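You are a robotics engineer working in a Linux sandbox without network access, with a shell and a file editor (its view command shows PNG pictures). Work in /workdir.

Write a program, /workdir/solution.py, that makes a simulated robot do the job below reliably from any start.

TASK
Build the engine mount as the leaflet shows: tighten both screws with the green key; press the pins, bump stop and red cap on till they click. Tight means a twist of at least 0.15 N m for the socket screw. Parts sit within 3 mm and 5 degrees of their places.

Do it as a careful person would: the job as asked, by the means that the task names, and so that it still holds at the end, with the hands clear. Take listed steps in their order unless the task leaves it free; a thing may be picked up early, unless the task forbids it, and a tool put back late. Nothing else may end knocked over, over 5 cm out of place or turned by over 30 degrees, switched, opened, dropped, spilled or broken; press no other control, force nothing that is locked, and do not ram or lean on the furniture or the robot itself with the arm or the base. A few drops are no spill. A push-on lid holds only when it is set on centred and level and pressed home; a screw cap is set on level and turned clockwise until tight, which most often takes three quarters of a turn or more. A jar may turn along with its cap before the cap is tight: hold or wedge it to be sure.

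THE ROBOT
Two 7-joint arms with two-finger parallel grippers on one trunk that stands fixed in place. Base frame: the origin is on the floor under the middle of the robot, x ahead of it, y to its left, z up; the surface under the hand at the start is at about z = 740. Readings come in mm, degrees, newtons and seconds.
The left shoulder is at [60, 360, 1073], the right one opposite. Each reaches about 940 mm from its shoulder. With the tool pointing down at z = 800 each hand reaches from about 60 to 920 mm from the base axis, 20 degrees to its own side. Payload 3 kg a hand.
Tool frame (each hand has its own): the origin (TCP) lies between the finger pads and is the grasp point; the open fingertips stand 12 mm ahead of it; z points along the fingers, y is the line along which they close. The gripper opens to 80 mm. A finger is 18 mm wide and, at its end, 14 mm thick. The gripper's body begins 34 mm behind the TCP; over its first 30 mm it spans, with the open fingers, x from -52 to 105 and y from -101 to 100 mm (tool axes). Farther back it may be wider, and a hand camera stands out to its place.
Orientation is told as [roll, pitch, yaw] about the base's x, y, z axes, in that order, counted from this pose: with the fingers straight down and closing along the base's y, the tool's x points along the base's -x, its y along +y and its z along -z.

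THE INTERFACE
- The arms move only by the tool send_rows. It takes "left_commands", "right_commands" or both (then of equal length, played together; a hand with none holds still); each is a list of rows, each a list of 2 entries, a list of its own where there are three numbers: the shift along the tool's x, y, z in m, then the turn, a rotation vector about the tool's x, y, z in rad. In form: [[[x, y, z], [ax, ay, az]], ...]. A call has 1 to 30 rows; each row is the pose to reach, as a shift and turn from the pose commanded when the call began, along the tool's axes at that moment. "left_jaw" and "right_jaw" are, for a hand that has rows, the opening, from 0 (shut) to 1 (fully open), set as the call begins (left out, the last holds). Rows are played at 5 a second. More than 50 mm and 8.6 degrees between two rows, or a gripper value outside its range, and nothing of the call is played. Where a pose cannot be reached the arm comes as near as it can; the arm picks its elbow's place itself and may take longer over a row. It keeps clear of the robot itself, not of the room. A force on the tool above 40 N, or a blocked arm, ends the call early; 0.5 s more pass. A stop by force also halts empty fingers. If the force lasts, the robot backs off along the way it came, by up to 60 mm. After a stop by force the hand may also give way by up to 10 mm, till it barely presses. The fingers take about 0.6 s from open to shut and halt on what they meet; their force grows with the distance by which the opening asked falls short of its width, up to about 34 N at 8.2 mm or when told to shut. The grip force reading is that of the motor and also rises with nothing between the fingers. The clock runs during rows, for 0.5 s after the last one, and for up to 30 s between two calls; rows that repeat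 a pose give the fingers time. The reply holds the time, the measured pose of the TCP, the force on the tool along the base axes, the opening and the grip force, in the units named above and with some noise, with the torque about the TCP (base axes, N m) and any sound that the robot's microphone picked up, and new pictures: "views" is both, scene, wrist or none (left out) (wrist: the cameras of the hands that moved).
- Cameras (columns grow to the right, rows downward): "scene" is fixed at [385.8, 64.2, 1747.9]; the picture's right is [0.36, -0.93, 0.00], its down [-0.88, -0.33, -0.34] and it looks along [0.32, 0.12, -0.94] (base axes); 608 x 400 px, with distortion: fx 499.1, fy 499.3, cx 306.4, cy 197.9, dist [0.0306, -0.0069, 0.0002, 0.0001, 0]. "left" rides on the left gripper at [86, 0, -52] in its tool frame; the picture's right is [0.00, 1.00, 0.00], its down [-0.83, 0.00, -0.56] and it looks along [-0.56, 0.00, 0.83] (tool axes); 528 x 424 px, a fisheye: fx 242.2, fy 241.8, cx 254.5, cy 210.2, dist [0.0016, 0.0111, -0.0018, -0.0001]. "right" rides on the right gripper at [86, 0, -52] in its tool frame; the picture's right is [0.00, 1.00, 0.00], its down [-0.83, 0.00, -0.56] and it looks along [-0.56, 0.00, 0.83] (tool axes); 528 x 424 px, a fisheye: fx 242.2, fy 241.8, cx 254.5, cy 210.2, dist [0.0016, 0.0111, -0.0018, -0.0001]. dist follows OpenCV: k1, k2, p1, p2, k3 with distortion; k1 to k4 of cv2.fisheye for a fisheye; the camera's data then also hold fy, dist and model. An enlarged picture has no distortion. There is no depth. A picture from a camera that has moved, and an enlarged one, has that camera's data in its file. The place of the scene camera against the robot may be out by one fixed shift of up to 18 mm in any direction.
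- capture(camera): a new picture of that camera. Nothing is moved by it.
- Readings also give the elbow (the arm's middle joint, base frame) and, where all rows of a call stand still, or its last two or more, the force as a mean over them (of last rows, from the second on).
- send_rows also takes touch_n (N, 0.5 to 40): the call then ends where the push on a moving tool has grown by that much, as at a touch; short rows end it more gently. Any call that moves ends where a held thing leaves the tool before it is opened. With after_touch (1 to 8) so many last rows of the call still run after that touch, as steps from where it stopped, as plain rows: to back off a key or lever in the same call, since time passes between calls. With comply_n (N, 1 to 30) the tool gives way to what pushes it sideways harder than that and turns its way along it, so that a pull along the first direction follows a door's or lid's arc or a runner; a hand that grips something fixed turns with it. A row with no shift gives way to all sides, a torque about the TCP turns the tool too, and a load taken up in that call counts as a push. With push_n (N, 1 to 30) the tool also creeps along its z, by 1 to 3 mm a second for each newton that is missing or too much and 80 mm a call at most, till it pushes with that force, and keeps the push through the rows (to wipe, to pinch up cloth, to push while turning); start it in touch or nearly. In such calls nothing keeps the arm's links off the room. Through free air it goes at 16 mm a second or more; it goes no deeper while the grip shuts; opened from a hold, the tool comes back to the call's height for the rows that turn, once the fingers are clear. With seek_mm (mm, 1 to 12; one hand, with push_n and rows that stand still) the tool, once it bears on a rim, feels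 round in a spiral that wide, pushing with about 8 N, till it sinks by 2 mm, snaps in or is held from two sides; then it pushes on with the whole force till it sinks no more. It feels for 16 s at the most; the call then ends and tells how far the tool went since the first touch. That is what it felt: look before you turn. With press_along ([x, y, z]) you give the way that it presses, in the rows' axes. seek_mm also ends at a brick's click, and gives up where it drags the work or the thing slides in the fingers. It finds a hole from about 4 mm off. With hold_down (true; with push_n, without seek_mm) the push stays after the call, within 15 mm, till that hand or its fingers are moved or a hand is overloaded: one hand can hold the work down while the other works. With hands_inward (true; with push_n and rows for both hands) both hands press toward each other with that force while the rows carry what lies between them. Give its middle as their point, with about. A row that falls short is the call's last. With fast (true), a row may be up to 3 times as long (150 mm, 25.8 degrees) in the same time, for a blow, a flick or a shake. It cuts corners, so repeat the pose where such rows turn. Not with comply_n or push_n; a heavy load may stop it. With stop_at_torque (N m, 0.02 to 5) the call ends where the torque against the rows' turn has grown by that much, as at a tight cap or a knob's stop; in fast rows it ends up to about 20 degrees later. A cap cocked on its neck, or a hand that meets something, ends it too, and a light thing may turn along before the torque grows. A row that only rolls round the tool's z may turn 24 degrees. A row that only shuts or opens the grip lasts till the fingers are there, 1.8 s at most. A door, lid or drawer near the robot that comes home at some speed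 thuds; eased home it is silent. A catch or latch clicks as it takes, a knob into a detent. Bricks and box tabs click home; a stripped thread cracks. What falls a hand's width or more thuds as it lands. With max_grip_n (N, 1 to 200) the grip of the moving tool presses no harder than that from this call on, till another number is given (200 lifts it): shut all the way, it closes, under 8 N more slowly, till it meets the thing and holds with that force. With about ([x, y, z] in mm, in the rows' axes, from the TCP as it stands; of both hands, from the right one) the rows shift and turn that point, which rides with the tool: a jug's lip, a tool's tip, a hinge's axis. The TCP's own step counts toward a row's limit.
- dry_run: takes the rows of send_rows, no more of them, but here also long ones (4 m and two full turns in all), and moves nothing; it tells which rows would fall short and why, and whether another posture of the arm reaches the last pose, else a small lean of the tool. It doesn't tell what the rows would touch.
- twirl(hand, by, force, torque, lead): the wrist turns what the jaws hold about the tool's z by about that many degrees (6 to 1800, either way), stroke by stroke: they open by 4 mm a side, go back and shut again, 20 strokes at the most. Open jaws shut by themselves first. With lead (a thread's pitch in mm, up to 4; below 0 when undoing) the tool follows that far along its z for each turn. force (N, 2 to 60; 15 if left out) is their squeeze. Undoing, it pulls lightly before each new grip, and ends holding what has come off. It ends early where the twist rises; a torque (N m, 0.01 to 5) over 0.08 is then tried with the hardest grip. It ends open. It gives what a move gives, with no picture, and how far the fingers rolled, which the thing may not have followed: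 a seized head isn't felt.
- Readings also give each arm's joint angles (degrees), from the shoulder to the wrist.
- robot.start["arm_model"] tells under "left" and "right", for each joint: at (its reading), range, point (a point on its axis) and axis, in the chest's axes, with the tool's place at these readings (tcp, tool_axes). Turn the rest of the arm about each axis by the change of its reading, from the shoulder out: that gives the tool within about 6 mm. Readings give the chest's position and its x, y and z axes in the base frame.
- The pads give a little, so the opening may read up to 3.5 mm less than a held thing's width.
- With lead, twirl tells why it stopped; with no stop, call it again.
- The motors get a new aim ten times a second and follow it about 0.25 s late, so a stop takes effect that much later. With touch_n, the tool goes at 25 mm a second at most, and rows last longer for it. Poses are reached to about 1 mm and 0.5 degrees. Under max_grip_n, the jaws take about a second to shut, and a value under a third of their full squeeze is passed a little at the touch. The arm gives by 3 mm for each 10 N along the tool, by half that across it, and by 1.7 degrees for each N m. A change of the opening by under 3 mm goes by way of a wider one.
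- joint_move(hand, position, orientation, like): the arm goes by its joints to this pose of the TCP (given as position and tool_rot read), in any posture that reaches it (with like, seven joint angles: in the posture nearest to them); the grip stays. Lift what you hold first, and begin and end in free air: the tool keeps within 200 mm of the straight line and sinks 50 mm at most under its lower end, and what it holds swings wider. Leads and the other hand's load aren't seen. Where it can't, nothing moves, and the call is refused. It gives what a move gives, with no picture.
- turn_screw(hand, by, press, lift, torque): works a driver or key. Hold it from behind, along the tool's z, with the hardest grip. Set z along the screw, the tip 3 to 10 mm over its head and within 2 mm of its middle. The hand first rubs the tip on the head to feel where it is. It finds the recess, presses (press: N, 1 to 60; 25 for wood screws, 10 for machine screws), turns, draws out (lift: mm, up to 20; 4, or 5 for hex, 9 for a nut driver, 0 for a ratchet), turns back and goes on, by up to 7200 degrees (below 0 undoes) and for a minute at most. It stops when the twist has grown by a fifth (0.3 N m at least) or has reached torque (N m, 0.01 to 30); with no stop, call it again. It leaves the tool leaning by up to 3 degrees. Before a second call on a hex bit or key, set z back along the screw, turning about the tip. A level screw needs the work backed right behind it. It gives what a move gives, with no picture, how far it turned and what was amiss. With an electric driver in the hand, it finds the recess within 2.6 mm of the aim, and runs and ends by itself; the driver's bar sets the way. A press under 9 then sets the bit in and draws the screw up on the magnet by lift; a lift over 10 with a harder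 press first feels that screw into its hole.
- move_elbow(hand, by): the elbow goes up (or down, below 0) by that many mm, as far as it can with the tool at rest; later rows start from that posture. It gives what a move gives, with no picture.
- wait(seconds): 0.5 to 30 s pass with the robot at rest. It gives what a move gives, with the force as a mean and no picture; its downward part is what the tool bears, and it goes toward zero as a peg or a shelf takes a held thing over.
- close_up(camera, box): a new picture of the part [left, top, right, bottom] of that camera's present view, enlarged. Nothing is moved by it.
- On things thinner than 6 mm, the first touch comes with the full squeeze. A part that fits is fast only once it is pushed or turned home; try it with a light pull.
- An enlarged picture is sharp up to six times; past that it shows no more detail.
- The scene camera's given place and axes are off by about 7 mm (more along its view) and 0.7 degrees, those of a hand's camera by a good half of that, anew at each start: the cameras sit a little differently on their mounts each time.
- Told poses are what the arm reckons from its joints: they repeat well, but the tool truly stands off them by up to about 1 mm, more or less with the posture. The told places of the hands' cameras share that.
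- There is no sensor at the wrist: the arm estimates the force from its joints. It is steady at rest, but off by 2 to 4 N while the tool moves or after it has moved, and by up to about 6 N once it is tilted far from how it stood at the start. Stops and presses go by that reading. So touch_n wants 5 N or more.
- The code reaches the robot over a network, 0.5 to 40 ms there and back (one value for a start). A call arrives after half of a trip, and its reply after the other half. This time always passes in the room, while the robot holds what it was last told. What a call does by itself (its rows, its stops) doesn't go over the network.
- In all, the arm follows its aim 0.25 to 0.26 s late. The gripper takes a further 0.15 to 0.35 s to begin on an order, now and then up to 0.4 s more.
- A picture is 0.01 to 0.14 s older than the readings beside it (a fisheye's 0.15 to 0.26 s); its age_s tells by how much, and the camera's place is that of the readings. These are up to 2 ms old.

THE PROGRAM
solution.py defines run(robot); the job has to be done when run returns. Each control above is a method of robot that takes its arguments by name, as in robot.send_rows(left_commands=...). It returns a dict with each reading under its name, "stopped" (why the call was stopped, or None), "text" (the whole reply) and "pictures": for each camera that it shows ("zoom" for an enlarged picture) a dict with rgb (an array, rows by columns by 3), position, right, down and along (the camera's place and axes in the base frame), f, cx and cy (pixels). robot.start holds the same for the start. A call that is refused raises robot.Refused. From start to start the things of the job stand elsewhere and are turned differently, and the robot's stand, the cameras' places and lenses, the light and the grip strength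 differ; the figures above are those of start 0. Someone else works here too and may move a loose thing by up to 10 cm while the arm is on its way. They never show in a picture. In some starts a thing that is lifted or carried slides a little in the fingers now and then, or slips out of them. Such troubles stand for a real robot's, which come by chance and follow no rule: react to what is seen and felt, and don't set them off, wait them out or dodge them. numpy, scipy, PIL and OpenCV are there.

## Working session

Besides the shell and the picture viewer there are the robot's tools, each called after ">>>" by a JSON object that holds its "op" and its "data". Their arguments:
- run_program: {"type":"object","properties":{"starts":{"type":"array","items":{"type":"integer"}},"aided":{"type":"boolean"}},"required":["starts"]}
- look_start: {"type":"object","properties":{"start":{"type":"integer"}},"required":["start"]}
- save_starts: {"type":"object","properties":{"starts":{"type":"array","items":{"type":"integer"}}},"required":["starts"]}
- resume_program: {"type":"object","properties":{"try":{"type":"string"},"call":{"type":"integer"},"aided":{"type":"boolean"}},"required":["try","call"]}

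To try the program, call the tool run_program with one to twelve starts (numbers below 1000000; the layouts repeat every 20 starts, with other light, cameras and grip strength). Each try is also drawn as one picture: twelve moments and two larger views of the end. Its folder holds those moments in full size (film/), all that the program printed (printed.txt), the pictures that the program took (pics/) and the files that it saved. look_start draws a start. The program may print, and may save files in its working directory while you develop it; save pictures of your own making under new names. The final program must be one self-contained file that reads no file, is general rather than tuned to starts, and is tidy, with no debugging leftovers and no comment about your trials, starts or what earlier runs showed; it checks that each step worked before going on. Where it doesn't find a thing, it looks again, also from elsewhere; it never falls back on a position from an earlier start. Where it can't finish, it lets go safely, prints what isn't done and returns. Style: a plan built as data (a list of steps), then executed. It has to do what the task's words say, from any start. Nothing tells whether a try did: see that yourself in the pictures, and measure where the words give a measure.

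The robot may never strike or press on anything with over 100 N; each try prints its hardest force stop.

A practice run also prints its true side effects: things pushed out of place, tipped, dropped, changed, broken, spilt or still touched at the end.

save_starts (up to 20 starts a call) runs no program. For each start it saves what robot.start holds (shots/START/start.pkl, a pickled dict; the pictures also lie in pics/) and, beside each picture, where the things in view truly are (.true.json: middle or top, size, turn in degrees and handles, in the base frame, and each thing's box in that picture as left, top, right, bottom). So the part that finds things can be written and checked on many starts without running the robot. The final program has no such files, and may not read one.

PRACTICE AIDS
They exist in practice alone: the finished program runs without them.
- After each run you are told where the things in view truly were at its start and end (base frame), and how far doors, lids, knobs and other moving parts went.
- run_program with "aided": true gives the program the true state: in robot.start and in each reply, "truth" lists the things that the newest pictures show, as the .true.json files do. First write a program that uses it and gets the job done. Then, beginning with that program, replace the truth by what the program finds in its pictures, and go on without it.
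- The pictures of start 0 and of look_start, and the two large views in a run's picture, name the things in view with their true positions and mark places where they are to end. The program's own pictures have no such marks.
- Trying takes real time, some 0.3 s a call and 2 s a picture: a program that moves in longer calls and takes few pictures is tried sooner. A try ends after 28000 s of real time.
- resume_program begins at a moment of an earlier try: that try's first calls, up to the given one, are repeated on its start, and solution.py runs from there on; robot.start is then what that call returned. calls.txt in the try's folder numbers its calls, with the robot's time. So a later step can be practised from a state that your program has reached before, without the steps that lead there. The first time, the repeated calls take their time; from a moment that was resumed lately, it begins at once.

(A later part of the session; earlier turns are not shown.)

```bash
cd /workdir; cat dev/e25.py; cat dev/devtools.py; cat dev/full.py; ls runs | tail -15
```

```text
CHANCE={'ring':.15,'bush':.3,'cast arm':.25,'plate':.4,'screw':.45,'key':.6,'pin':.5,'bump stop':.75,'cap':.6}
ARMED=[False]; RNG=[None]
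plain_sweep=Job.sweep
def sweep(job,hand,goal,height,**o):
    if hand.load and ARMED[0]:
        ARMED[0]=False; rng=RNG[0]; kind=hand.load.kind
        if rng.random()<CHANCE[kind.name]:
            w=hand.hold.width+7
            if rng.random()<.35:
                hand.move(at_height(hand.aim,hand.aim[2]+rng.uniform(.15,.7)*(height-hand.aim[2])),step=25,rest=0)
                hand.move(at_height(hand.aim,height),hand.heading,hand.lean-8*rng.random(),step=8,opening=w)
            else:
                hand.move(at_height(hand.aim,height),step=25)
                path=route(hand.side,hand.stance,goal,True,job.bench.wall); k=int(rng.uniform(0,.7)*len(path))+1
                hand.follow(path[:k],rest=0); hand.follow(path[k:k+9],step=15,turn=4,opening=w,rest=2)
            hand.move(at_height(hand.aim,height+40)); hand.grip(0,5)
            hand.look(hand.aim+CUBE*[400,400,0]-240*UP)
            T=[(np.round(t['centre']).astype(int).tolist(),t.get('tilt')) for t in TRUTH[0] or [] if TRUE_NAME[kind.name] in t['name'] and 'centre' in t and 'leaf' not in t['name']]
            note('== DROPPED',kind.name,T); raise Trouble('dropped')
    return plain_sweep(job,hand,goal,height,**o)
Job.sweep=sweep
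def try_key(job):
    hand=job.key_holder() or job.take_key(); screw=job.fitted['screw 1']
    _,high,_=stroke_range(hand.side,screw.pose.outward((HANDLE+2)*UP),hand.lean)
    job.travel(hand,hand.tcp_for(screw.pose.outward(25*UP),high-30),high-30,hand.lean,travel_height(KEY,hand.hold,hand.lean))
PLAN[12:14]=[Step('key 1',try_key),Step('key 2',try_key)]
def run(robot):
    job=Job(Counted(robot)); RNG[0]=np.random.default_rng(int(abs(job.hands['left'].tcp).sum()*100)+SEED)
    out=job.carry_out
    def carry_out(step):
        ARMED[0]=step.name not in ('key 2','put the key back'); return out(step)
    job.carry_out=carry_out
    import builtins; say=builtins.print
    builtins.print=lambda *a,**k: say(*a,**k) if 'dropped' not in str(a[0]) else None
    steps(job)
SEED=0


import pickle, time
np.set_printoptions(precision=2, suppress=True, linewidth=200)
def rep(h, tag=''):
    L=h.reply
    extra={k:v for k,v in L.items() if k not in('text','pictures','time_s','truth','chest position','chest axes') and not k.startswith(('left_','right_')) and v and 'allow' not in k}
    print(f"{tag} {h.side[0]} t={L['time_s']} p={h.tcp} e={np.round(h.tcp-h.aim,1)} r={np.round(Rotation.from_matrix(h.axes@h.aim_axes.T).as_rotvec(degrees=True),1)} F={h.force} M={h.reading('moment')} w={h.width} g={h.reading('finger_force')} q={np.round(h.reading('joint angles')).astype(int)}",extra or '')
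def go(h,p,c,t,**kw):
    return h.follow(route(h.side,[*h.aim,h.heading,h.lean],[*p,c,t],False,-1e3),**kw)
def things(r):
    t=r['truth']
    return t['things'] if isinstance(t,dict) else t
def cube(p,r): return np.array(p)+np.array(list(itertools.product([-1,1],repeat=3)))*r
def snap(pic,name,shape=None,pose=None,gain=1.3):
    im=np.clip(pic.rgb[:,:,::-1]*gain,0,255).astype(np.uint8).copy()
    if shape is not None:
        e=visible_edges(shape,pic,pose)
        for u,v in pic.project(pose.outward(e[:,:3])): cv2.circle(im,(int(u*16),int(v*16)),12,(0,0,255),-1,cv2.LINE_AA,4)
    cv2.imwrite(name+'.png',im)
import os, sys, io, traceback
SHOWN=[0]; NCALL=[0]; NPIC=[0]; TRUTH=[None]
def fmt(a):
    if isinstance(a,(float,np.floating)): return f'{a:.2f}'
    if isinstance(a,Stance): return f'<{a.side[0]} c{a.heading:.0f} t{a.lean:.0f} w{a.grip.width:.0f} tip{a.grip.tip} turn{a.grip.turn} {a.worth:.2f}>'
    return str(a)
def flat(p): return (p.position,p.axes)
TRUE_NAME={'ring':'ring','bush':'bush','cast arm':'mount arm','plate':'plate','screw':'screw','pin':'pin','bump stop':'bump','cap':'cap','key':'key'}
def middle(kind,pose):
    if kind.inner: kind,pose=KINDS[kind.name],pose.carrying(kind.inner)
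    return pose.outward([-24.5*(kind is ARM),0,(kind.height-kind.peg)/2])
def note(*a,show=None,hand=None,text=False,bench=None,state=None):
    s=' '.join(fmt(x) for x in a)
    if show is not None:
        SHOWN[0]+=1; p=show[0]; s+=f' #{SHOWN[0]}'
        rec=dict(n=SHOWN[0],tag=a[0],pic=NPIC[0]-1,call=NCALL[0],data={k:v for k,v in p.data.items() if k!='rgb'},cam=(p.position,p.axes),blocks=[(flat(b[0]),b[1],b[2]) for b in p.blocks],
                 tint=p.table_tint,pose=flat(show[2]),edges=show[2].outward(visible_edges(show[1],p,show[2])[:,:3]).astype(np.float32),truth=TRUTH[0])
        if state is not None:
            h=state; k=h.load.kind; rec.update(kind=k.name,tool=flat(h.tool),held=flat(h.held),grip=k.grips.index(h.hold) if h.hold in k.grips else 0,heading=h.heading,lean=h.lean,width=h.width,side=h.side,finger_offset=h.finger_offset)
            m=middle(k,h.load_pose); T=[t for t in TRUTH[0] or [] if TRUE_NAME[k.name] in t['name'] and 'centre' in t]
            if T:
                t=min(T,key=lambda t:np.linalg.norm(t['centre']-m)); s+=f" TRUE {(t['centre']-m)@spin(h.heading)} tilt {t.get('tilt')} vs {h.load_pose.tilt:.0f}"
        pickle.dump(rec,open('looks.pkl','ab'))
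    if hand is not None:
        L=hand.reply; extra={k:v for k,v in L.items() if k not in('text','pictures','time_s','truth','chest position','chest axes','stopped') and not k.startswith(('left_','right_')) and v and 'allow' not in k}
        s+=f" | p={hand.tcp} F={hand.force} M={hand.reading('moment')} w={hand.width} q={np.round(hand.reading('joint angles')).astype(int)} "+' '.join(f'{k[:30]}: {str(v)[:(400 if text else 40)]}' for k,v in extra.items())
    if bench is not None:
        im=np.dstack([np.clip(bench.clutter*2,0,255),bench.bare*90,np.max([t.clearance(CELLS)<=0 for t in bench.things],axis=0)*255]).astype(np.uint8)
        SHOWN[0]+=1; cv2.imwrite(f'v{SHOWN[0]:03d}_map.png',im[::-1,::-1])
    open('log.txt','a').write(f'[{NCALL[0]}] '+s+'\n')
class Counted:
    def __init__(s,r): s.r=r; s.start=r.start; s.Refused=r.Refused
    def __getattr__(s,n):
        f=getattr(s.r,n)
        def g(**k):
            NCALL[0]+=1; r=f(**k)
            if n=='close_up': NPIC[0]+=1; TRUTH[0]=things(r) if r.get('truth') else None
            for key in r:
                if ('sound' in key or 'hear' in key) and r[key]: note('SOUND',key,r[key])
            st=r.get('stopped')
            if st and not any(w in st for w in ('as much as was asked','bears again','amount asked')): note('STOP',st)
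            return r
        return g
KINDS={k.name:k for k in (FIXTURE,TRAY,STAND,KEY,RING,BUSH,ARM,PLATE,SCREW,PIN,STOP,CAP)}
def save(job,name):
    def plain(o,memo):
        if isinstance(o,Kind): return ('@kind',o.name)
        if isinstance(o,Counted): return ('@robot',)
        if type(o).__name__ in ('Job','Hand','Thing','Pose','Bench','Grip','Stance'):
            if id(o) not in memo:
                memo[id(o)]=m=['@obj',type(o).__name__,None]; m[2]={k:plain(v,memo) for k,v in o.__dict__.items()}
            return memo[id(o)]
        if isinstance(o,collections.defaultdict): return ('@dd',)
        if isinstance(o,dict): return {k:plain(v,memo) for k,v in o.items() if k!='pictures'}
        if isinstance(o,list): return [plain(v,memo) for v in o]
        return o
    pickle.dump((plain(job,{}),NCALL[0]),open(name,'wb'))
def restore(name,robot):
    memo={}
    def real(o):
        if isinstance(o,tuple) and len(o) and isinstance(o[0],str) and o[0]=='@kind': return KINDS[o[1]]
        if isinstance(o,tuple) and len(o) and isinstance(o[0],str) and o[0]=='@dd': return collections.defaultdict(list)
        if isinstance(o,tuple) and len(o) and isinstance(o[0],str) and o[0]=='@robot': return robot
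        if isinstance(o,list) and len(o) and isinstance(o[0],str) and o[0]=='@obj':
            if id(o) not in memo:
                memo[id(o)]=x=object.__new__(globals()[o[1]]); x.__dict__.update({k:real(v) for k,v in o[2].items()})
            return memo[id(o)]
        if isinstance(o,dict): return {k:real(v) for k,v in o.items()}
        if isinstance(o,list): return [real(v) for v in o]
        return o
    j,NCALL[0]=pickle.load(open(name,'rb')); return real(j)
def steps(job,first=0,last=99):
    for i,step in list(enumerate(PLAN))[first:last]:
        if i: save(job,f'state{i}.pkl')
        note('== STEP',i,step.name,'t',max(h.reply['time_s'] for h in job.hands.values()),'cpu',round(time.process_time()),time.strftime('%H:%M:%S'))
        try:
            if not job.carry_out(step): print('FAILED',i,step.name); note('FAILED'); break
        except Exception:
            note(traceback.format_exc()); print(traceback.format_exc()[-600:]); return
    else: save(job,f'state{i+1}.pkl')
    if last==99: job.withdraw()
    note('== END')
def run(robot):
    steps(Job(Counted(robot)))
037_start39
037_start44
037_start60
038_start70
038_start71
038_start72
038_start73
038_start74
038_start75
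038_start76
038_start77
038_start78
038_start79
038_start82
038_start85
```

```bash
cd /workdir; cat src/60_job.py | sed -n 1,520p
```

```text
# ---------------------------------------------------------------- the job

@dataclass(eq=False)
class Seat:
    """Where a part goes, in the fixture's frame.

    marks show the way, as (shape, place from the seat). The part goes in by depth, finish brings it home, and the
    fingers let it go so far short of its seat. inner shows the seat itself where the mark is only its mouth.
    """
    name: str
    kind: Kind
    place: np.ndarray
    marks: list
    depth: float
    finish: object
    short: float = 0
    inner: object = None


class Job:
    def __init__(self, robot):
        self.robot, self.hands = robot, {side: Hand(robot, side) for side in SHOULDER}
        self.bench = Bench(table_end(Picture(robot.start["pictures"]["right"])))
        self.fitted, self.holes, self.trail, self.sought = {}, [], [], collections.defaultdict(list)
        self.vantages = [750, 700, 650]
        self.fixture = self.tray = self.stand = self.key_home = self.first_edges = None

    def loose(self, *kinds):
        return [thing for thing in self.bench.things if thing.kind in kinds and thing not in self.fitted.values()]

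    def wanted(self, kind):
        """How many things of a kind have to stand ready."""
        return (kind is KEY) + sum(seat.kind is kind and seat.name not in self.fitted for seat in SEATS)

    def empty_holes(self):
        return [hole for hole in self.holes
                if all(np.linalg.norm((thing.pose.position - hole)[:2]) > 10 for thing in self.loose(KEY, *PARTS))]

    def key_holder(self):
        return next((hand for hand in self.hands.values() if hand.load and hand.load.kind is KEY), None)

    def standing_key(self):
        if not self.loose(KEY):
            raise Trouble("the key is not in sight")
        return self.loose(KEY)[0]

    # ------------------------------------------------------------ moving about

    def off_the_wall(self, point):
        return np.maximum(point, [-np.inf, self.bench.wall + 150, -np.inf])

    def park(self, hand):
        home = self.off_the_wall([550, np.sign(SHOULDER[hand.side][1]) * 450, TABLE + 165])
        if np.linalg.norm(hand.aim - home) > 3:
            try:
                self.sweep(hand, [*home, 180, 0], home[2])
            except Trouble:
                hand.untangle()
                self.sweep(hand, [*home, 180, 0], home[2])

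    def sweep(self, hand, goal, height, **options):
        """Goes up to a height if the hand is lower, and over to (x, y, z, heading, lean)."""
        if hand.aim[2] < height - 1 and hand.move(at_height(hand.aim, height), step=25):
            raise Trouble("the hand was stopped on its way up")
        if abs(hand.reading("joint angles")[2]) > 85:
            hand.untangle()
        if hand.follow(route(hand.side, hand.stance, goal, hand.load is not None, self.bench.wall), **options):
            raise Trouble("the hand was stopped on its way")
        hand.recentre()

    def travel(self, hand, tcp, heading, lean, height=TABLE + 140, **options):
        """Brings a hand over a place, with the other one out of its way, and down to it."""
        for other in self.hands.values():
            if other is not hand:
                self.park(other)
        self.sweep(hand, [*tcp[:2], max(tcp[2], height), heading, lean], height, **options)
        if tcp[2] < height and hand.move(tcp, step=20, touch_n=15):
            raise Trouble("the hand was stopped on its way down")

    def look_down_on(self, hand, point, heading, lean, reach=14, beside=(0, 0, 0)):
        """A picture of a point from as nearly overhead, or so far beside that, as the empty hand gets.

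        The hand turns and leans as little as it may from this heading and lean.
        """
        share, turn, tilt = np.array(list(itertools.product((1, 0.8, 0.6, 0.3, 0, -0.5, -1), range(-90, 91, 15), (0, 10, 20, 30)))).T
        axes = tool_axes(heading + turn, tilt)
        tcps = at_height(self.off_the_wall(point + beside), max(TABLE + 140, point[2] + 45)) - share[:, None] * (axes @ hand.camera_place) * [1, 1, 0]
        room = self.bench.clearance(hand_points(80) @ axes.transpose(0, 2, 1) + tcps[:, None]).min(1)
        comfort = np.minimum(ease(hand.side, tcps, heading + turn, tilt, self.bench.wall), 0.8)
        best = np.argmax(1.5 * share + 3 * comfort + np.minimum(room, 10) - (np.abs(turn) + np.abs(tilt - lean)) / 100)
        if comfort[best] < -0.3 or room[best] < 2:
            raise Trouble("the hand can't look from there")
        self.travel(hand, tcps[best], heading + turn[best], tilt[best], opening=80)
        return hand.look(point + reach * CUBE)

    # ------------------------------------------------------------ looking round

    def overview(self):
        """Pictures of the whole table by each hand."""
        pictures = {}
        for side, hand in self.hands.items():
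            pictures[side] = []
            for y in np.sign(SHOULDER[side][1]) * np.array([470, 280, 90]):
                self.travel(hand, self.off_the_wall([self.vantages[0], y, 1010]), 180, 0, opening=80, rest=2)
                pictures[side].append(hand.look([[x, y + dy, TABLE] for x in (560, 950) for dy in (-190, 190)]))
            if hand.table_tint is None:
                hand.table_tint = np.median([tint(picture.rgb) for picture in pictures[side]], axis=(0, 1, 2))
        return pictures

    def corrected(self, pictures):
        return [Picture(picture.data, self.hands[side].mount, picture.blocks, self.hands[side].table_tint)
                for side in pictures for picture in pictures[side]]

    def calibrate(self, hand, fixture):
        """Finds how the camera sits on the hand, and where the fingers truly meet."""
        offset = fixture.position - SHOULDER[hand.side]
        inward, way = bearing(offset) + 180, np.sign(SHOULDER[hand.side][1])
        pictures = []
        for turn, lean, back, aside in ((0, -15, 70, 0), (-70, 0, 90, 70), (0, 10, 150, 0), (0, 0, 70, -110),
                                        (80, 0, 70, -60), (150, 12, 70, 0)):
            reach = min(np.hypot(*offset[:2]) - back, 790 - back)
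            tcp = at_height(SHOULDER[hand.side] + spin(inward + 180) @ [reach, way * aside, 0], 935)
            self.travel(hand, tcp, inward - way * turn, lean, rest=2)
            pictures.append(hand.look(Thing(FIXTURE, fixture).frame(6)))
        hand.mount = fit_camera(pictures, fixture)
        hand.grip(0)
        picture = hand.look(hand.tool.outward(14 * CUBE))
        picture.blocks = []
        pose = search(finger_shape, [picture], [hand.tool], grid([0, 4, 0], 0.2, hand.axes), 0.3)
        pose, share = refine(finger_shape, [picture], pose, [0, 2, 0, 0, 0, 0], 0.5)
        hand.finger_offset = hand.tool.inward(pose.position) * (share > 0.35)
        note("fingers", hand.finger_offset, share)
        hand.grip(80)

    def find(self, kind, pictures, count, base=0.0, bearing_one_of=None):
        """The likeliest things of a kind that stand free of the known ones, and under one of these points if any."""
        rated = []
        free = ((pose, likeness) for pose, likeness in candidates(kind, pictures, 0.35, base)
                if all(thing.clearance(pose.position[None])[0] > 0 for thing in self.bench.things)
                and (bearing_one_of is None or Thing(kind, pose).clearance(bearing_one_of).min() <= 0))
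        for pose, likeness in itertools.islice(free, 60):
            pose, share = fit_standing(kind, pictures, pose)
            rated = sorted([*rated, (np.sqrt(likeness) * share, Thing(kind, pose))], key=lambda entry: -entry[0])
            if len(rated) >= count and rated[count - 1][0] > 0.8 * np.sqrt(likeness):
                break
        note("found", kind.name, len(rated), *(f"{rating:.2f}{thing.pose.position[:2]}" for rating, thing in rated[:count + 1]))
        things = [thing for rating, thing in rated[:count] if rating > 0.25]
        self.bench.things += things
        return things

    def set_out(self):
        """Calibrates both hands on the fixture, and finds the workplace and all parts."""
        self.vantages.append(self.vantages.pop(0))
        overview = self.overview()
        rough, _ = next(candidates(FIXTURE, self.corrected(overview), 0.4), (None, 0))
        if rough is None:
            raise Trouble("the fixture is not in sight")
        for hand in reversed(self.hands.values()):
            self.calibrate(hand, rough)
        pictures = self.corrected(overview)
        self.bench.things = []
        stops = np.reshape([pose.position - UP for pose, _ in candidates(STOP, pictures, 0.35, 16)], (-1, 3))
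        found = [self.find(FIXTURE, pictures, 1), len(stops) and self.find(TRAY, pictures, 1, 0, stops),
                 self.find(KEY, pictures, 1, 4)]
        if not all(found):
            raise Trouble("the fixture, the tray or the key is not in sight")
        self.fixture, self.tray, key = (things[0] for things in found)
        label = [sum(picture.shows("yellow", self.fixture.pose.outward([[[x, 0, 20]]])).sum() for picture in pictures)
                 for x in (-22, 22)]
        self.fixture.pose = self.fixture.pose.spun(180 * (label[1] > label[0]))
        self.stand = Thing(STAND, fit_standing(STAND, pictures, key.pose.at(-4 * UP))[0])
        self.key_home = Pose(self.stand.pose.outward(4 * UP), key.pose.axes)
        self.survey(pictures)
        self.first_edges = edge_maps(pictures, self.bench.things)

    def survey(self, pictures):
        """Finds the parts that are not fitted yet, and what else is on the table."""
        self.bench.things = [self.fixture, self.tray, self.stand, *self.loose(KEY), *self.fitted.values()]
        for kind in PARTS:
            if self.wanted(kind) and not kind.peg:
                self.find(kind, pictures, self.wanted(kind))
        if self.wanted(STOP):
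            self.survey_tray()
        self.bench.map_clutter(pictures)
        note("clutter", bench=self.bench)

    def survey_tray(self):
        hand = self.hands["left" if self.tray.pose.position[1] > 0 else "right"]
        pictures = []
        for ahead in (75, 5):
            self.travel(hand, at_height(self.tray.pose.position + [ahead, 0, 0], 885), 180, 0, rest=2)
            pictures.append(hand.look(self.tray.frame(0)[:8], self.tray.blocks(-0.5)))
        holes = [self.tray.pose.at(hole) for hole in TRAY_HOLES]
        for kind in filter(self.wanted, (STOP, SCREW, PIN)):
            fits = sorted(((*fit_standing(kind, pictures, hole), hole) for hole in holes), key=lambda entry: -entry[1])
            note("tray", kind.name, *(f"{share:.2f}{pose.position[:2]}" for pose, share, hole in fits[:3]))
            for pose, share, hole in fits[:self.wanted(kind)]:
                if share > 0.25:
                    self.bench.things.append(Thing(kind, pose))
                    holes = [other for other in holes if other is not hole]
        self.holes = self.holes or [thing.pose.position.copy() for thing in self.loose(STOP, SCREW, PIN)]

    # ------------------------------------------------------------ taking things and setting them down

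    def grasp(self, thing, stance):
        """Looks at a thing from close by, grips it and measures how it lies in the fingers."""
        hand, kind, grip = self.hands[stance.side], thing.kind, stance.grip

        def holding_point(pose, heading):
            return grip.tcp(pose, heading, stance.lean) - tool_axes(heading, stance.lean) @ hand.finger_offset

        above = holding_point(thing.pose, stance.heading) + 40 * UP
        self.travel(hand, above, stance.heading, stance.lean, travel_height(kind, grip, stance.lean), opening=grip.width + 8)
        self.bench.things.remove(thing)
        hiding = self.bench.hiding(thing.pose.position)
        picture = hand.look(thing.frame(7), hiding)
        if kind is KEY:
            pose, share = fit_leaning(kind, picture, thing.pose)
        elif kind.inner:
            pose = search(kind.shape, [Outlines(picture, thing.pose.position)], [thing.pose], grid([3, 3, 0], 0.25), 0.6)
            share = agreement(kind.shape, picture, pose)
        else:
            pose, share = fit_standing(kind, [picture], thing.pose, 5)
        note("pick", kind.name, stance, pose.position, pose.position - thing.pose.position, share, pose.tilt, show=(picture, kind.shape, pose))
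        if agreement(kind.shape, picture, pose) < (0.25 if kind.inner else 0.4):
            raise Trouble(f"the {kind.name} is no longer where it was")
        heading = stance.heading + wrap(pose.yaw - thing.pose.yaw)
        thing.pose = Pose(pose.position, spin(pose.yaw if kind.period else heading - grip.turn))
        tcp = holding_point(pose, heading)
        hand.move(at_height(tcp, above[2] - 10), heading)
        self.bench.misses.append((tcp, heading))
        if hand.move(tcp, step=5, touch_n=10) and hand.tcp[2] > tcp[2] + (5 if kind.inner else 2.5):
            raise Trouble(f"the fingers met something beside the {kind.name}")
        hand.load, hand.hold, hand.held = thing, grip, hand.tool.relative(thing.pose)
        hand.grip(0, 5)
        note("gripped", hand=hand)
        if not hand.holds():
            hand.load = None
            hand.grip(grip.width + 8)
            raise Trouble(f"the fingers missed the {kind.name}")
        self.bench.misses.pop()
        if pose.tilt > 2:
            hand.move(holding_point(thing.pose, heading), step=4)
            hand.held = hand.tool.relative(thing.pose)
        hand.held.position[1] += hand.finger_offset[1] - hand.held.outward(grip.point(stance.lean))[1]
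        if kind is not KEY:
            sighting = Sighting(hand, hiding)
            pose, share = sighting.shifted(3)
            note("reference", sighting.pivot.inward(pose.position), share, show=(sighting.picture, sighting.shape, pose), state=hand)
            if share > 0.35:
                sighting.accept(pose)

    def pick(self, thing, stance):
        """Grips a thing and draws it free."""
        hand = self.hands[stance.side]
        self.grasp(thing, stance)
        way_out = self.way_out(thing)
        if way_out.any() and hand.move(hand.aim + way_out, step=5):
            raise Trouble(f"the {thing.kind.name} didn't come free")

    def way_out(self, thing):
        """The shift that draws a thing out of its hole, or from under what overhangs it."""
        if thing.pose.position[2] > TABLE + 1:
            return (STAND_TOP if thing.kind is KEY else thing.kind.peg) * UP
        roofs, shifts = [self.stand, *self.loose(KEY), *self.fitted.values()], grid([32, 32, 0], 4)
        shifts = shifts[np.linalg.norm(shifts, axis=1).argsort()]
        room = np.min([other.clearance(thing.rim() + shifts[:, None]) for other in roofs], axis=(0, 2))
        shift = shifts[(room > 2).argmax()]
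        return shift + UP * shift.any()

    def check_load(self, hand):
        """Measures how the held thing lies in the fingers; tells whether it has slid."""
        if not hand.holds():
            raise Trouble(f"the {hand.load.kind.name} slipped out of the fingers")
        if hand.load.kind is KEY:
            return self.check_key(hand)
        if hand.load.kind.inner:
            return False
        sighting = Sighting(hand)
        (firm, firm_share), (sunk, sunk_share), (swung, swung_share) = sighting.shifted(1.2), sighting.sunk(), sighting.swung()
        pose = firm
        if swung_share > max(firm_share, sunk_share) + 0.25:
            pose = swung
        elif sunk.position[2] < firm.position[2] - 1.6 and sunk_share > firm_share - 0.03:
            pose = sunk
        change = sighting.pivot.relative(pose)
        note("in hand", "SLID" * (pose is not firm), change.position, rotation_vector(change.axes), firm_share, sunk_share, swung_share, show=(sighting.picture, sighting.shape, pose), state=hand)
        sighting.accept(pose)
        return pose is not firm

    def check_key(self, hand):
        """Measures how the key hangs in the fingers, from beside its place if the tip doesn't stand out there."""
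        before, start, fits = hand.load_pose, hand.aim, []
        for aside in hand.asides:
            if aside or fits:
                hand.move(start + aside * hand.axes[:, 1], step=6)
            picture = hand.look(Thing(KEY, hand.load_pose).frame(12))
            pose, share = fit_hanging_key(picture, hand.load_pose, hand.heading)
            note("in hand", aside, (pose.position - hand.load_pose.position) @ spin(hand.heading), pose.tilt, share, show=(picture, key_shape, pose), state=hand)
            fits.append((share, aside, hand.tool.relative(pose)))
            if share > 0.8:
                break
        share, aside, held = max(fits, key=lambda fit: fit[0])
        hand.asides.sort(key=lambda other: other != aside)
        if share > 0.45:
            hand.held = held
        return hand.load_pose.tilt > before.tilt + 4

    def stance_for_load(self, hand, goal, heading, sweep=0):
        """The heading and lean with which the held thing is set upright at its goal, near this heading if it may."""
        kind = hand.load.kind
        headings, worths = ways_to_set(self.bench, hand.side, Thing(kind, goal), hand.held, hand.hold.width, heading, sweep, 0.1)
        if not worths.any():
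            raise Trouble(f"the {kind.name} can't be set there as it lies in the fingers")
        return headings[np.where(worths > 0, worths - np.abs(headings - heading) / 60, -np.inf).argmax()], upright_lean(hand.held)

    def bring(self, hand, goal, heading, above, sweep=0):
        """Carries the held thing to so far above its goal, upright and lined up."""
        height, lean = travel_height(hand.load.kind, hand.hold, hand.lean), upright_lean(hand.held)
        start, end = (at_height(point, TABLE + 10) for point in (hand.tcp, goal.position))
        self.trail = np.linspace(start, end, 2 + int(np.linalg.norm(end - start) / 45))
        for _ in range(4):
            self.travel(hand, hand.tcp_for(goal.position + (above + 15) * UP, heading, lean), heading, lean, height)
            slid = self.check_load(hand)
            before = heading
            heading, lean = self.stance_for_load(hand, goal, heading, sweep)
            if not slid and abs(heading - before) < 15:
                break
        if hand.move(hand.tcp_for(goal.position + above * UP, heading, lean), heading, lean, step=6, turn=3, touch_n=12):
            raise Trouble(f"the {hand.load.kind.name} was stopped on its way down")

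    def let_go(self, hand):
        """Opens the fingers as far as there is room, and draws them up."""
        hand.load.pose = Pose(hand.load_pose.position, spin(hand.load_pose.yaw))
        roomy = [opening for opening in hand.hold.width + np.array([8, 11, 14])
                 if self.bench.clearance(hand.tool.outward(hand_points(opening))).min() > 1.5]
        hand.grip(max(roomy, default=hand.hold.width + 5))
        note("let go", hand=hand)
        self.bench.things.append(hand.load)
        hand.load = None
        if hand.move(hand.aim + 45 * UP, step=6):
            raise Trouble("the fingers caught on their way up")

    def set_down(self, hand, goal, heading, short=0.0):
        """Sets the held thing on the table or into a hole, and lets it go so far short of that."""
        thing, raised = hand.load, goal.at(short * UP)
        depth = STAND_TOP - 4 if thing.kind is KEY else thing.kind.peg
        self.bring(hand, raised, heading, max(depth - short, 0) + 3)
        self.slide_home(hand, raised, beyond=0 if short else 6)
        self.let_go(hand)
        if short or thing.kind is not KEY:
            thing.pose.position[2] = goal.position[2]

    def carry(self, transfer):
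        note("carry", transfer.thing.kind.name, transfer.worth, transfer.goal.position, transfer.pick, transfer.place)
        self.pick(transfer.thing, transfer.pick)
        self.set_down(self.hands[transfer.pick.side], transfer.goal, transfer.place.heading)

    def move_aside(self, thing):
        """Moves a part to a free spot in front of the fixture, or the key to an empty hole; tells whether there was a way."""
        spots = self.bench.free_spots(thing, (thing.pose.position + self.fixture.pose.position) / 2 - [120, 0, 0])
        if thing.kind is KEY:
            spots = [Pose(hole - SCREW.peg * UP, thing.pose.axes) for hole in self.empty_holes()]
        transfer = best_stopover(self.bench, thing, ways_to_take(self.bench, thing), spots)
        if transfer.thing:
            self.carry(transfer)
        return transfer.thing is not None

    def clear_way(self, thing):
        """Moves aside a neighbour that keeps the hands from a thing; tells whether there was one."""
        return any(self.move_aside(other) for other in self.loose(RING, BUSH, ARM, PLATE, CAP, KEY) if other is not thing
                   and other.clearance(thing.rim()).min() < 90 and ways_to_take(self.bench, thing, [other]))

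    def make_room(self):
        """Moves aside the parts that the finished mount would hem in."""
        mount = [Thing(seat.kind, self.fixture.pose.at(seat.place)) for seat in SEATS if seat.kind in (ARM, PIN, STOP)]
        for thing in self.loose(RING, PLATE, CAP):
            if mount[0].clearance(thing.rim()).min() < 110:
                later = replace(self.bench, things=self.bench.things + mount[:None if thing.kind is CAP else 1])
                worth = max((pick.worth for pick in ways_to_take(later, thing, self.loose(ARM)).values()), default=0)
                note("room", thing.kind.name, thing.pose.position, worth, mount[0].clearance(thing.rim()).min())
                if worth < 0.5 or mount[0].clearance(thing.rim()).min() < 3:
                    self.move_aside(thing)

    # ------------------------------------------------------------ fitting parts

    def choose(self, kind, goal, places):
        """The transfer of a loose part to its seat, nearest part first; parts are moved first if there is no good one."""
        for _ in range(4):
            loose = sorted(self.loose(kind), key=lambda thing: np.linalg.norm(thing.pose.position - goal.position))
            if not loose:
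                raise Trouble(f"no {kind.name} is in sight")
            picks = {thing: ways_to_take(self.bench, thing) for thing in loose}
            direct = [best_transfer(thing, goal, picks[thing], places) for thing in loose]
            best = max(direct, key=lambda transfer: min(transfer.worth, 0.4))
            note("choose", kind.name, *(transfer.worth for transfer in direct), best.pick, best.place)
            if best.worth >= 0.4 or (kind.peg and best.thing):
                return best
            stopovers = [best_stopover(self.bench, thing, picks[thing], self.bench.free_spots(thing, goal.position - [130, 0, 0]), places)
                         for thing in loose if not kind.peg]
            stopover = max(stopovers, key=lambda transfer: transfer.worth, default=Transfer())
            if stopover.worth > best.worth + 0.25:
                self.carry(stopover)
            elif best.thing:
                return best
            elif not any(self.clear_way(thing) for thing in loose):
                break
        raise Trouble(f"the hands find no way to bring a {kind.name} to its seat")

    def sight(self, hand, seat, goal, stance):
        """Where a seat's mouth and the seat itself are, by its marks."""
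        places, shifts = [], []
        for shape, place in seat.marks:
            mark = goal.at(place)
            picture = self.look_down_on(hand, mark.position, stance.heading, stance.lean)
            pose = search(shape, [picture], [mark], grid([7, 7, 0], 0.4), 0.5)
            pose, share = refine(shape, [picture], pose, [3, 3, 0, 0, 0, 0], 0.8)
            note("sight", pose.position, pose.position - mark.position, share, show=(picture, shape, pose))
            if share < 0.3:
                raise Trouble(f"the seat for the {seat.kind.name} doesn't show")
            places.append(mark.position)
            shifts.append(pose.position - mark.position)
        turn = wrap(bearing(np.diff(np.add(places, shifts), axis=0)) - bearing(np.diff(places, axis=0))).sum()
        mouth = Pose(goal.position + np.mean(shifts, axis=0), spin(goal.yaw + turn))
        if seat.inner:
            pose = search(seat.inner, [picture], [goal], grid([1.5, 1.5, 0], 0.15), 0.25)
            pose, share = refine(seat.inner, [picture], pose, [2, 2, 0, 0, 0, 0], 0.3)
            note("inner", pose.position - goal.position, share, show=(picture, seat.inner, pose))
            return mouth, pose if share > 0.4 else goal
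        return mouth, mouth

    def height_above(self, hand, seat, goal, thing):
        """How far above its seat a part shows."""
        kind, middle = seat.kind, goal.at(seat.depth / 2 * UP)
        frame = np.vstack([Thing(kind, pose).frame(4) for pose in (goal, goal.at(seat.depth * UP))])
        picture = hand.look(frame, self.bench.hiding(goal.position, [thing]))
        pose = search(kind.shape, [picture], [middle], grid([0.6, 0.6, seat.depth / 2 + 2], 0.6), 0.8)
        upright = Pose(at_height(goal.position, pose.position[2]), goal.axes)
        pose, _ = refine(kind.shape, [picture], pose, [0.1, 0.1, 3, 0, 0, kind.period > 0], 1.0, upright)
        note("placed", pose.position - goal.position, agreement(kind.shape, picture, pose, 0.8), show=(picture, kind.shape, pose))
        if agreement(kind.shape, picture, pose, 0.8) < 0.3:
            raise Trouble(f"the {kind.name} doesn't show on its seat")
        return pose.position[2] - goal.position[2]

    def fit(self, seat):
        """Brings a part to its seat and home."""
        if seat.name in self.fitted:
            return
        kind, goal = seat.kind, self.fixture.pose.at(seat.place)
        sweep = THREAD_SWEEP * (kind is SCREW)
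        places = stances(self.bench, Thing(kind, goal.at(seat.short * UP)), 2.5, period=kind.period, sweep=sweep)
        transfer = self.choose(kind, goal, places)
        hand, thing = self.hands[transfer.pick.side], transfer.thing
        mouth, goal = self.sight(hand, seat, goal, transfer.place)
        self.pick(thing, transfer.pick)
        self.bring(hand, mouth.at(seat.short * UP), transfer.place.heading, seat.depth - seat.short + 3, sweep)
        for _ in range(3):
            seat.finish(self, hand, goal.at(seat.short * UP))
            stance = replace(transfer.place, heading=hand.heading)
            self.let_go(hand)
            height = 0 if kind.peg else self.height_above(hand, seat, goal, thing)
            if height < seat.short + 3:
                thing.pose = goal.at(seat.short * UP * (kind is SCREW))
                self.fitted[seat.name] = thing
                return
            thing.pose.position = goal.outward(height * UP)
            self.grasp(thing, stance)
        raise Trouble(f"the {kind.name} doesn't stay down")

    def slide_home(self, hand, goal, beyond=1.5):
        """Lowers the held thing all the way, feeling for the way in wherever it sticks."""
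        for attempt in range(5):
            hand.lower(goal.position - beyond * UP, 8, straight=attempt > 0)
            if hand.load_pose.position[2] < goal.position[2] + 1.8:
                return
            if attempt != 1 or not self.check_load(hand):
                hand.feel_in(9 + 2 * attempt, 3 + attempt // 2)
        raise Trouble(f"the {hand.load.kind.name} doesn't go down")

    def press_home(self, hand, goal):
        """Presses the held part in till it clicks."""
        hand.sounds.clear()
        hand.lower(goal.position, 8)
        if hand.load_pose.position[2] > goal.position[2] + 6:
            hand.feel_in(9)
        for force, beyond in ((25, 10), (36, 18)):
            if "snap" not in hand.sounds:
                hand.lower(goal.position - beyond * UP, force, straight=True)
        if "snap" not in hand.sounds:
            raise Trouble(f"the {hand.load.kind.name} didn't click")
        hand.move(hand.tcp)

    def start_thread(self, hand, goal):
        """Sets the held screw into its post and turns it with the fingers till a light pull shows that it has caught."""
        heading = hand.heading
        hand.lower(goal.position + 2 * UP, 8, straight=True)
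        if hand.load_pose.position[2] > goal.position[2] + 3.5:
            hand.feel_in(8)
        hand.move(hand.tcp_for(goal.position + 2 * UP))
        for attempt in range(4):
            hand.lower(goal.position - 5 * UP, 7, straight=True)
            if hand.load_pose.position[2] > goal.position[2] + 1.2:
                hand.feel_in(8)
            resting = hand.load_pose.position
            hand.turn_load(resting - (2 + attempt) * UP, np.linspace(heading, heading - THREAD_SWEEP, 5))
            pressed = hand.tcp
            hand.move(pressed + 4 * UP, step=3, rest=2)
            note("pull", hand.tcp - pressed, resting - goal.position, hand=hand)
            if hand.tcp[2] < pressed[2] + 1.8:
                hand.move(pressed)
                return
            hand.turn_load(resting + UP, np.linspace(heading - THREAD_SWEEP, heading, 5))
        raise Trouble("the screw's thread doesn't catch")

    # ------------------------------------------------------------ the key

    def take_key(self):
        """Takes the key so that it has long strokes over both screws."""
```

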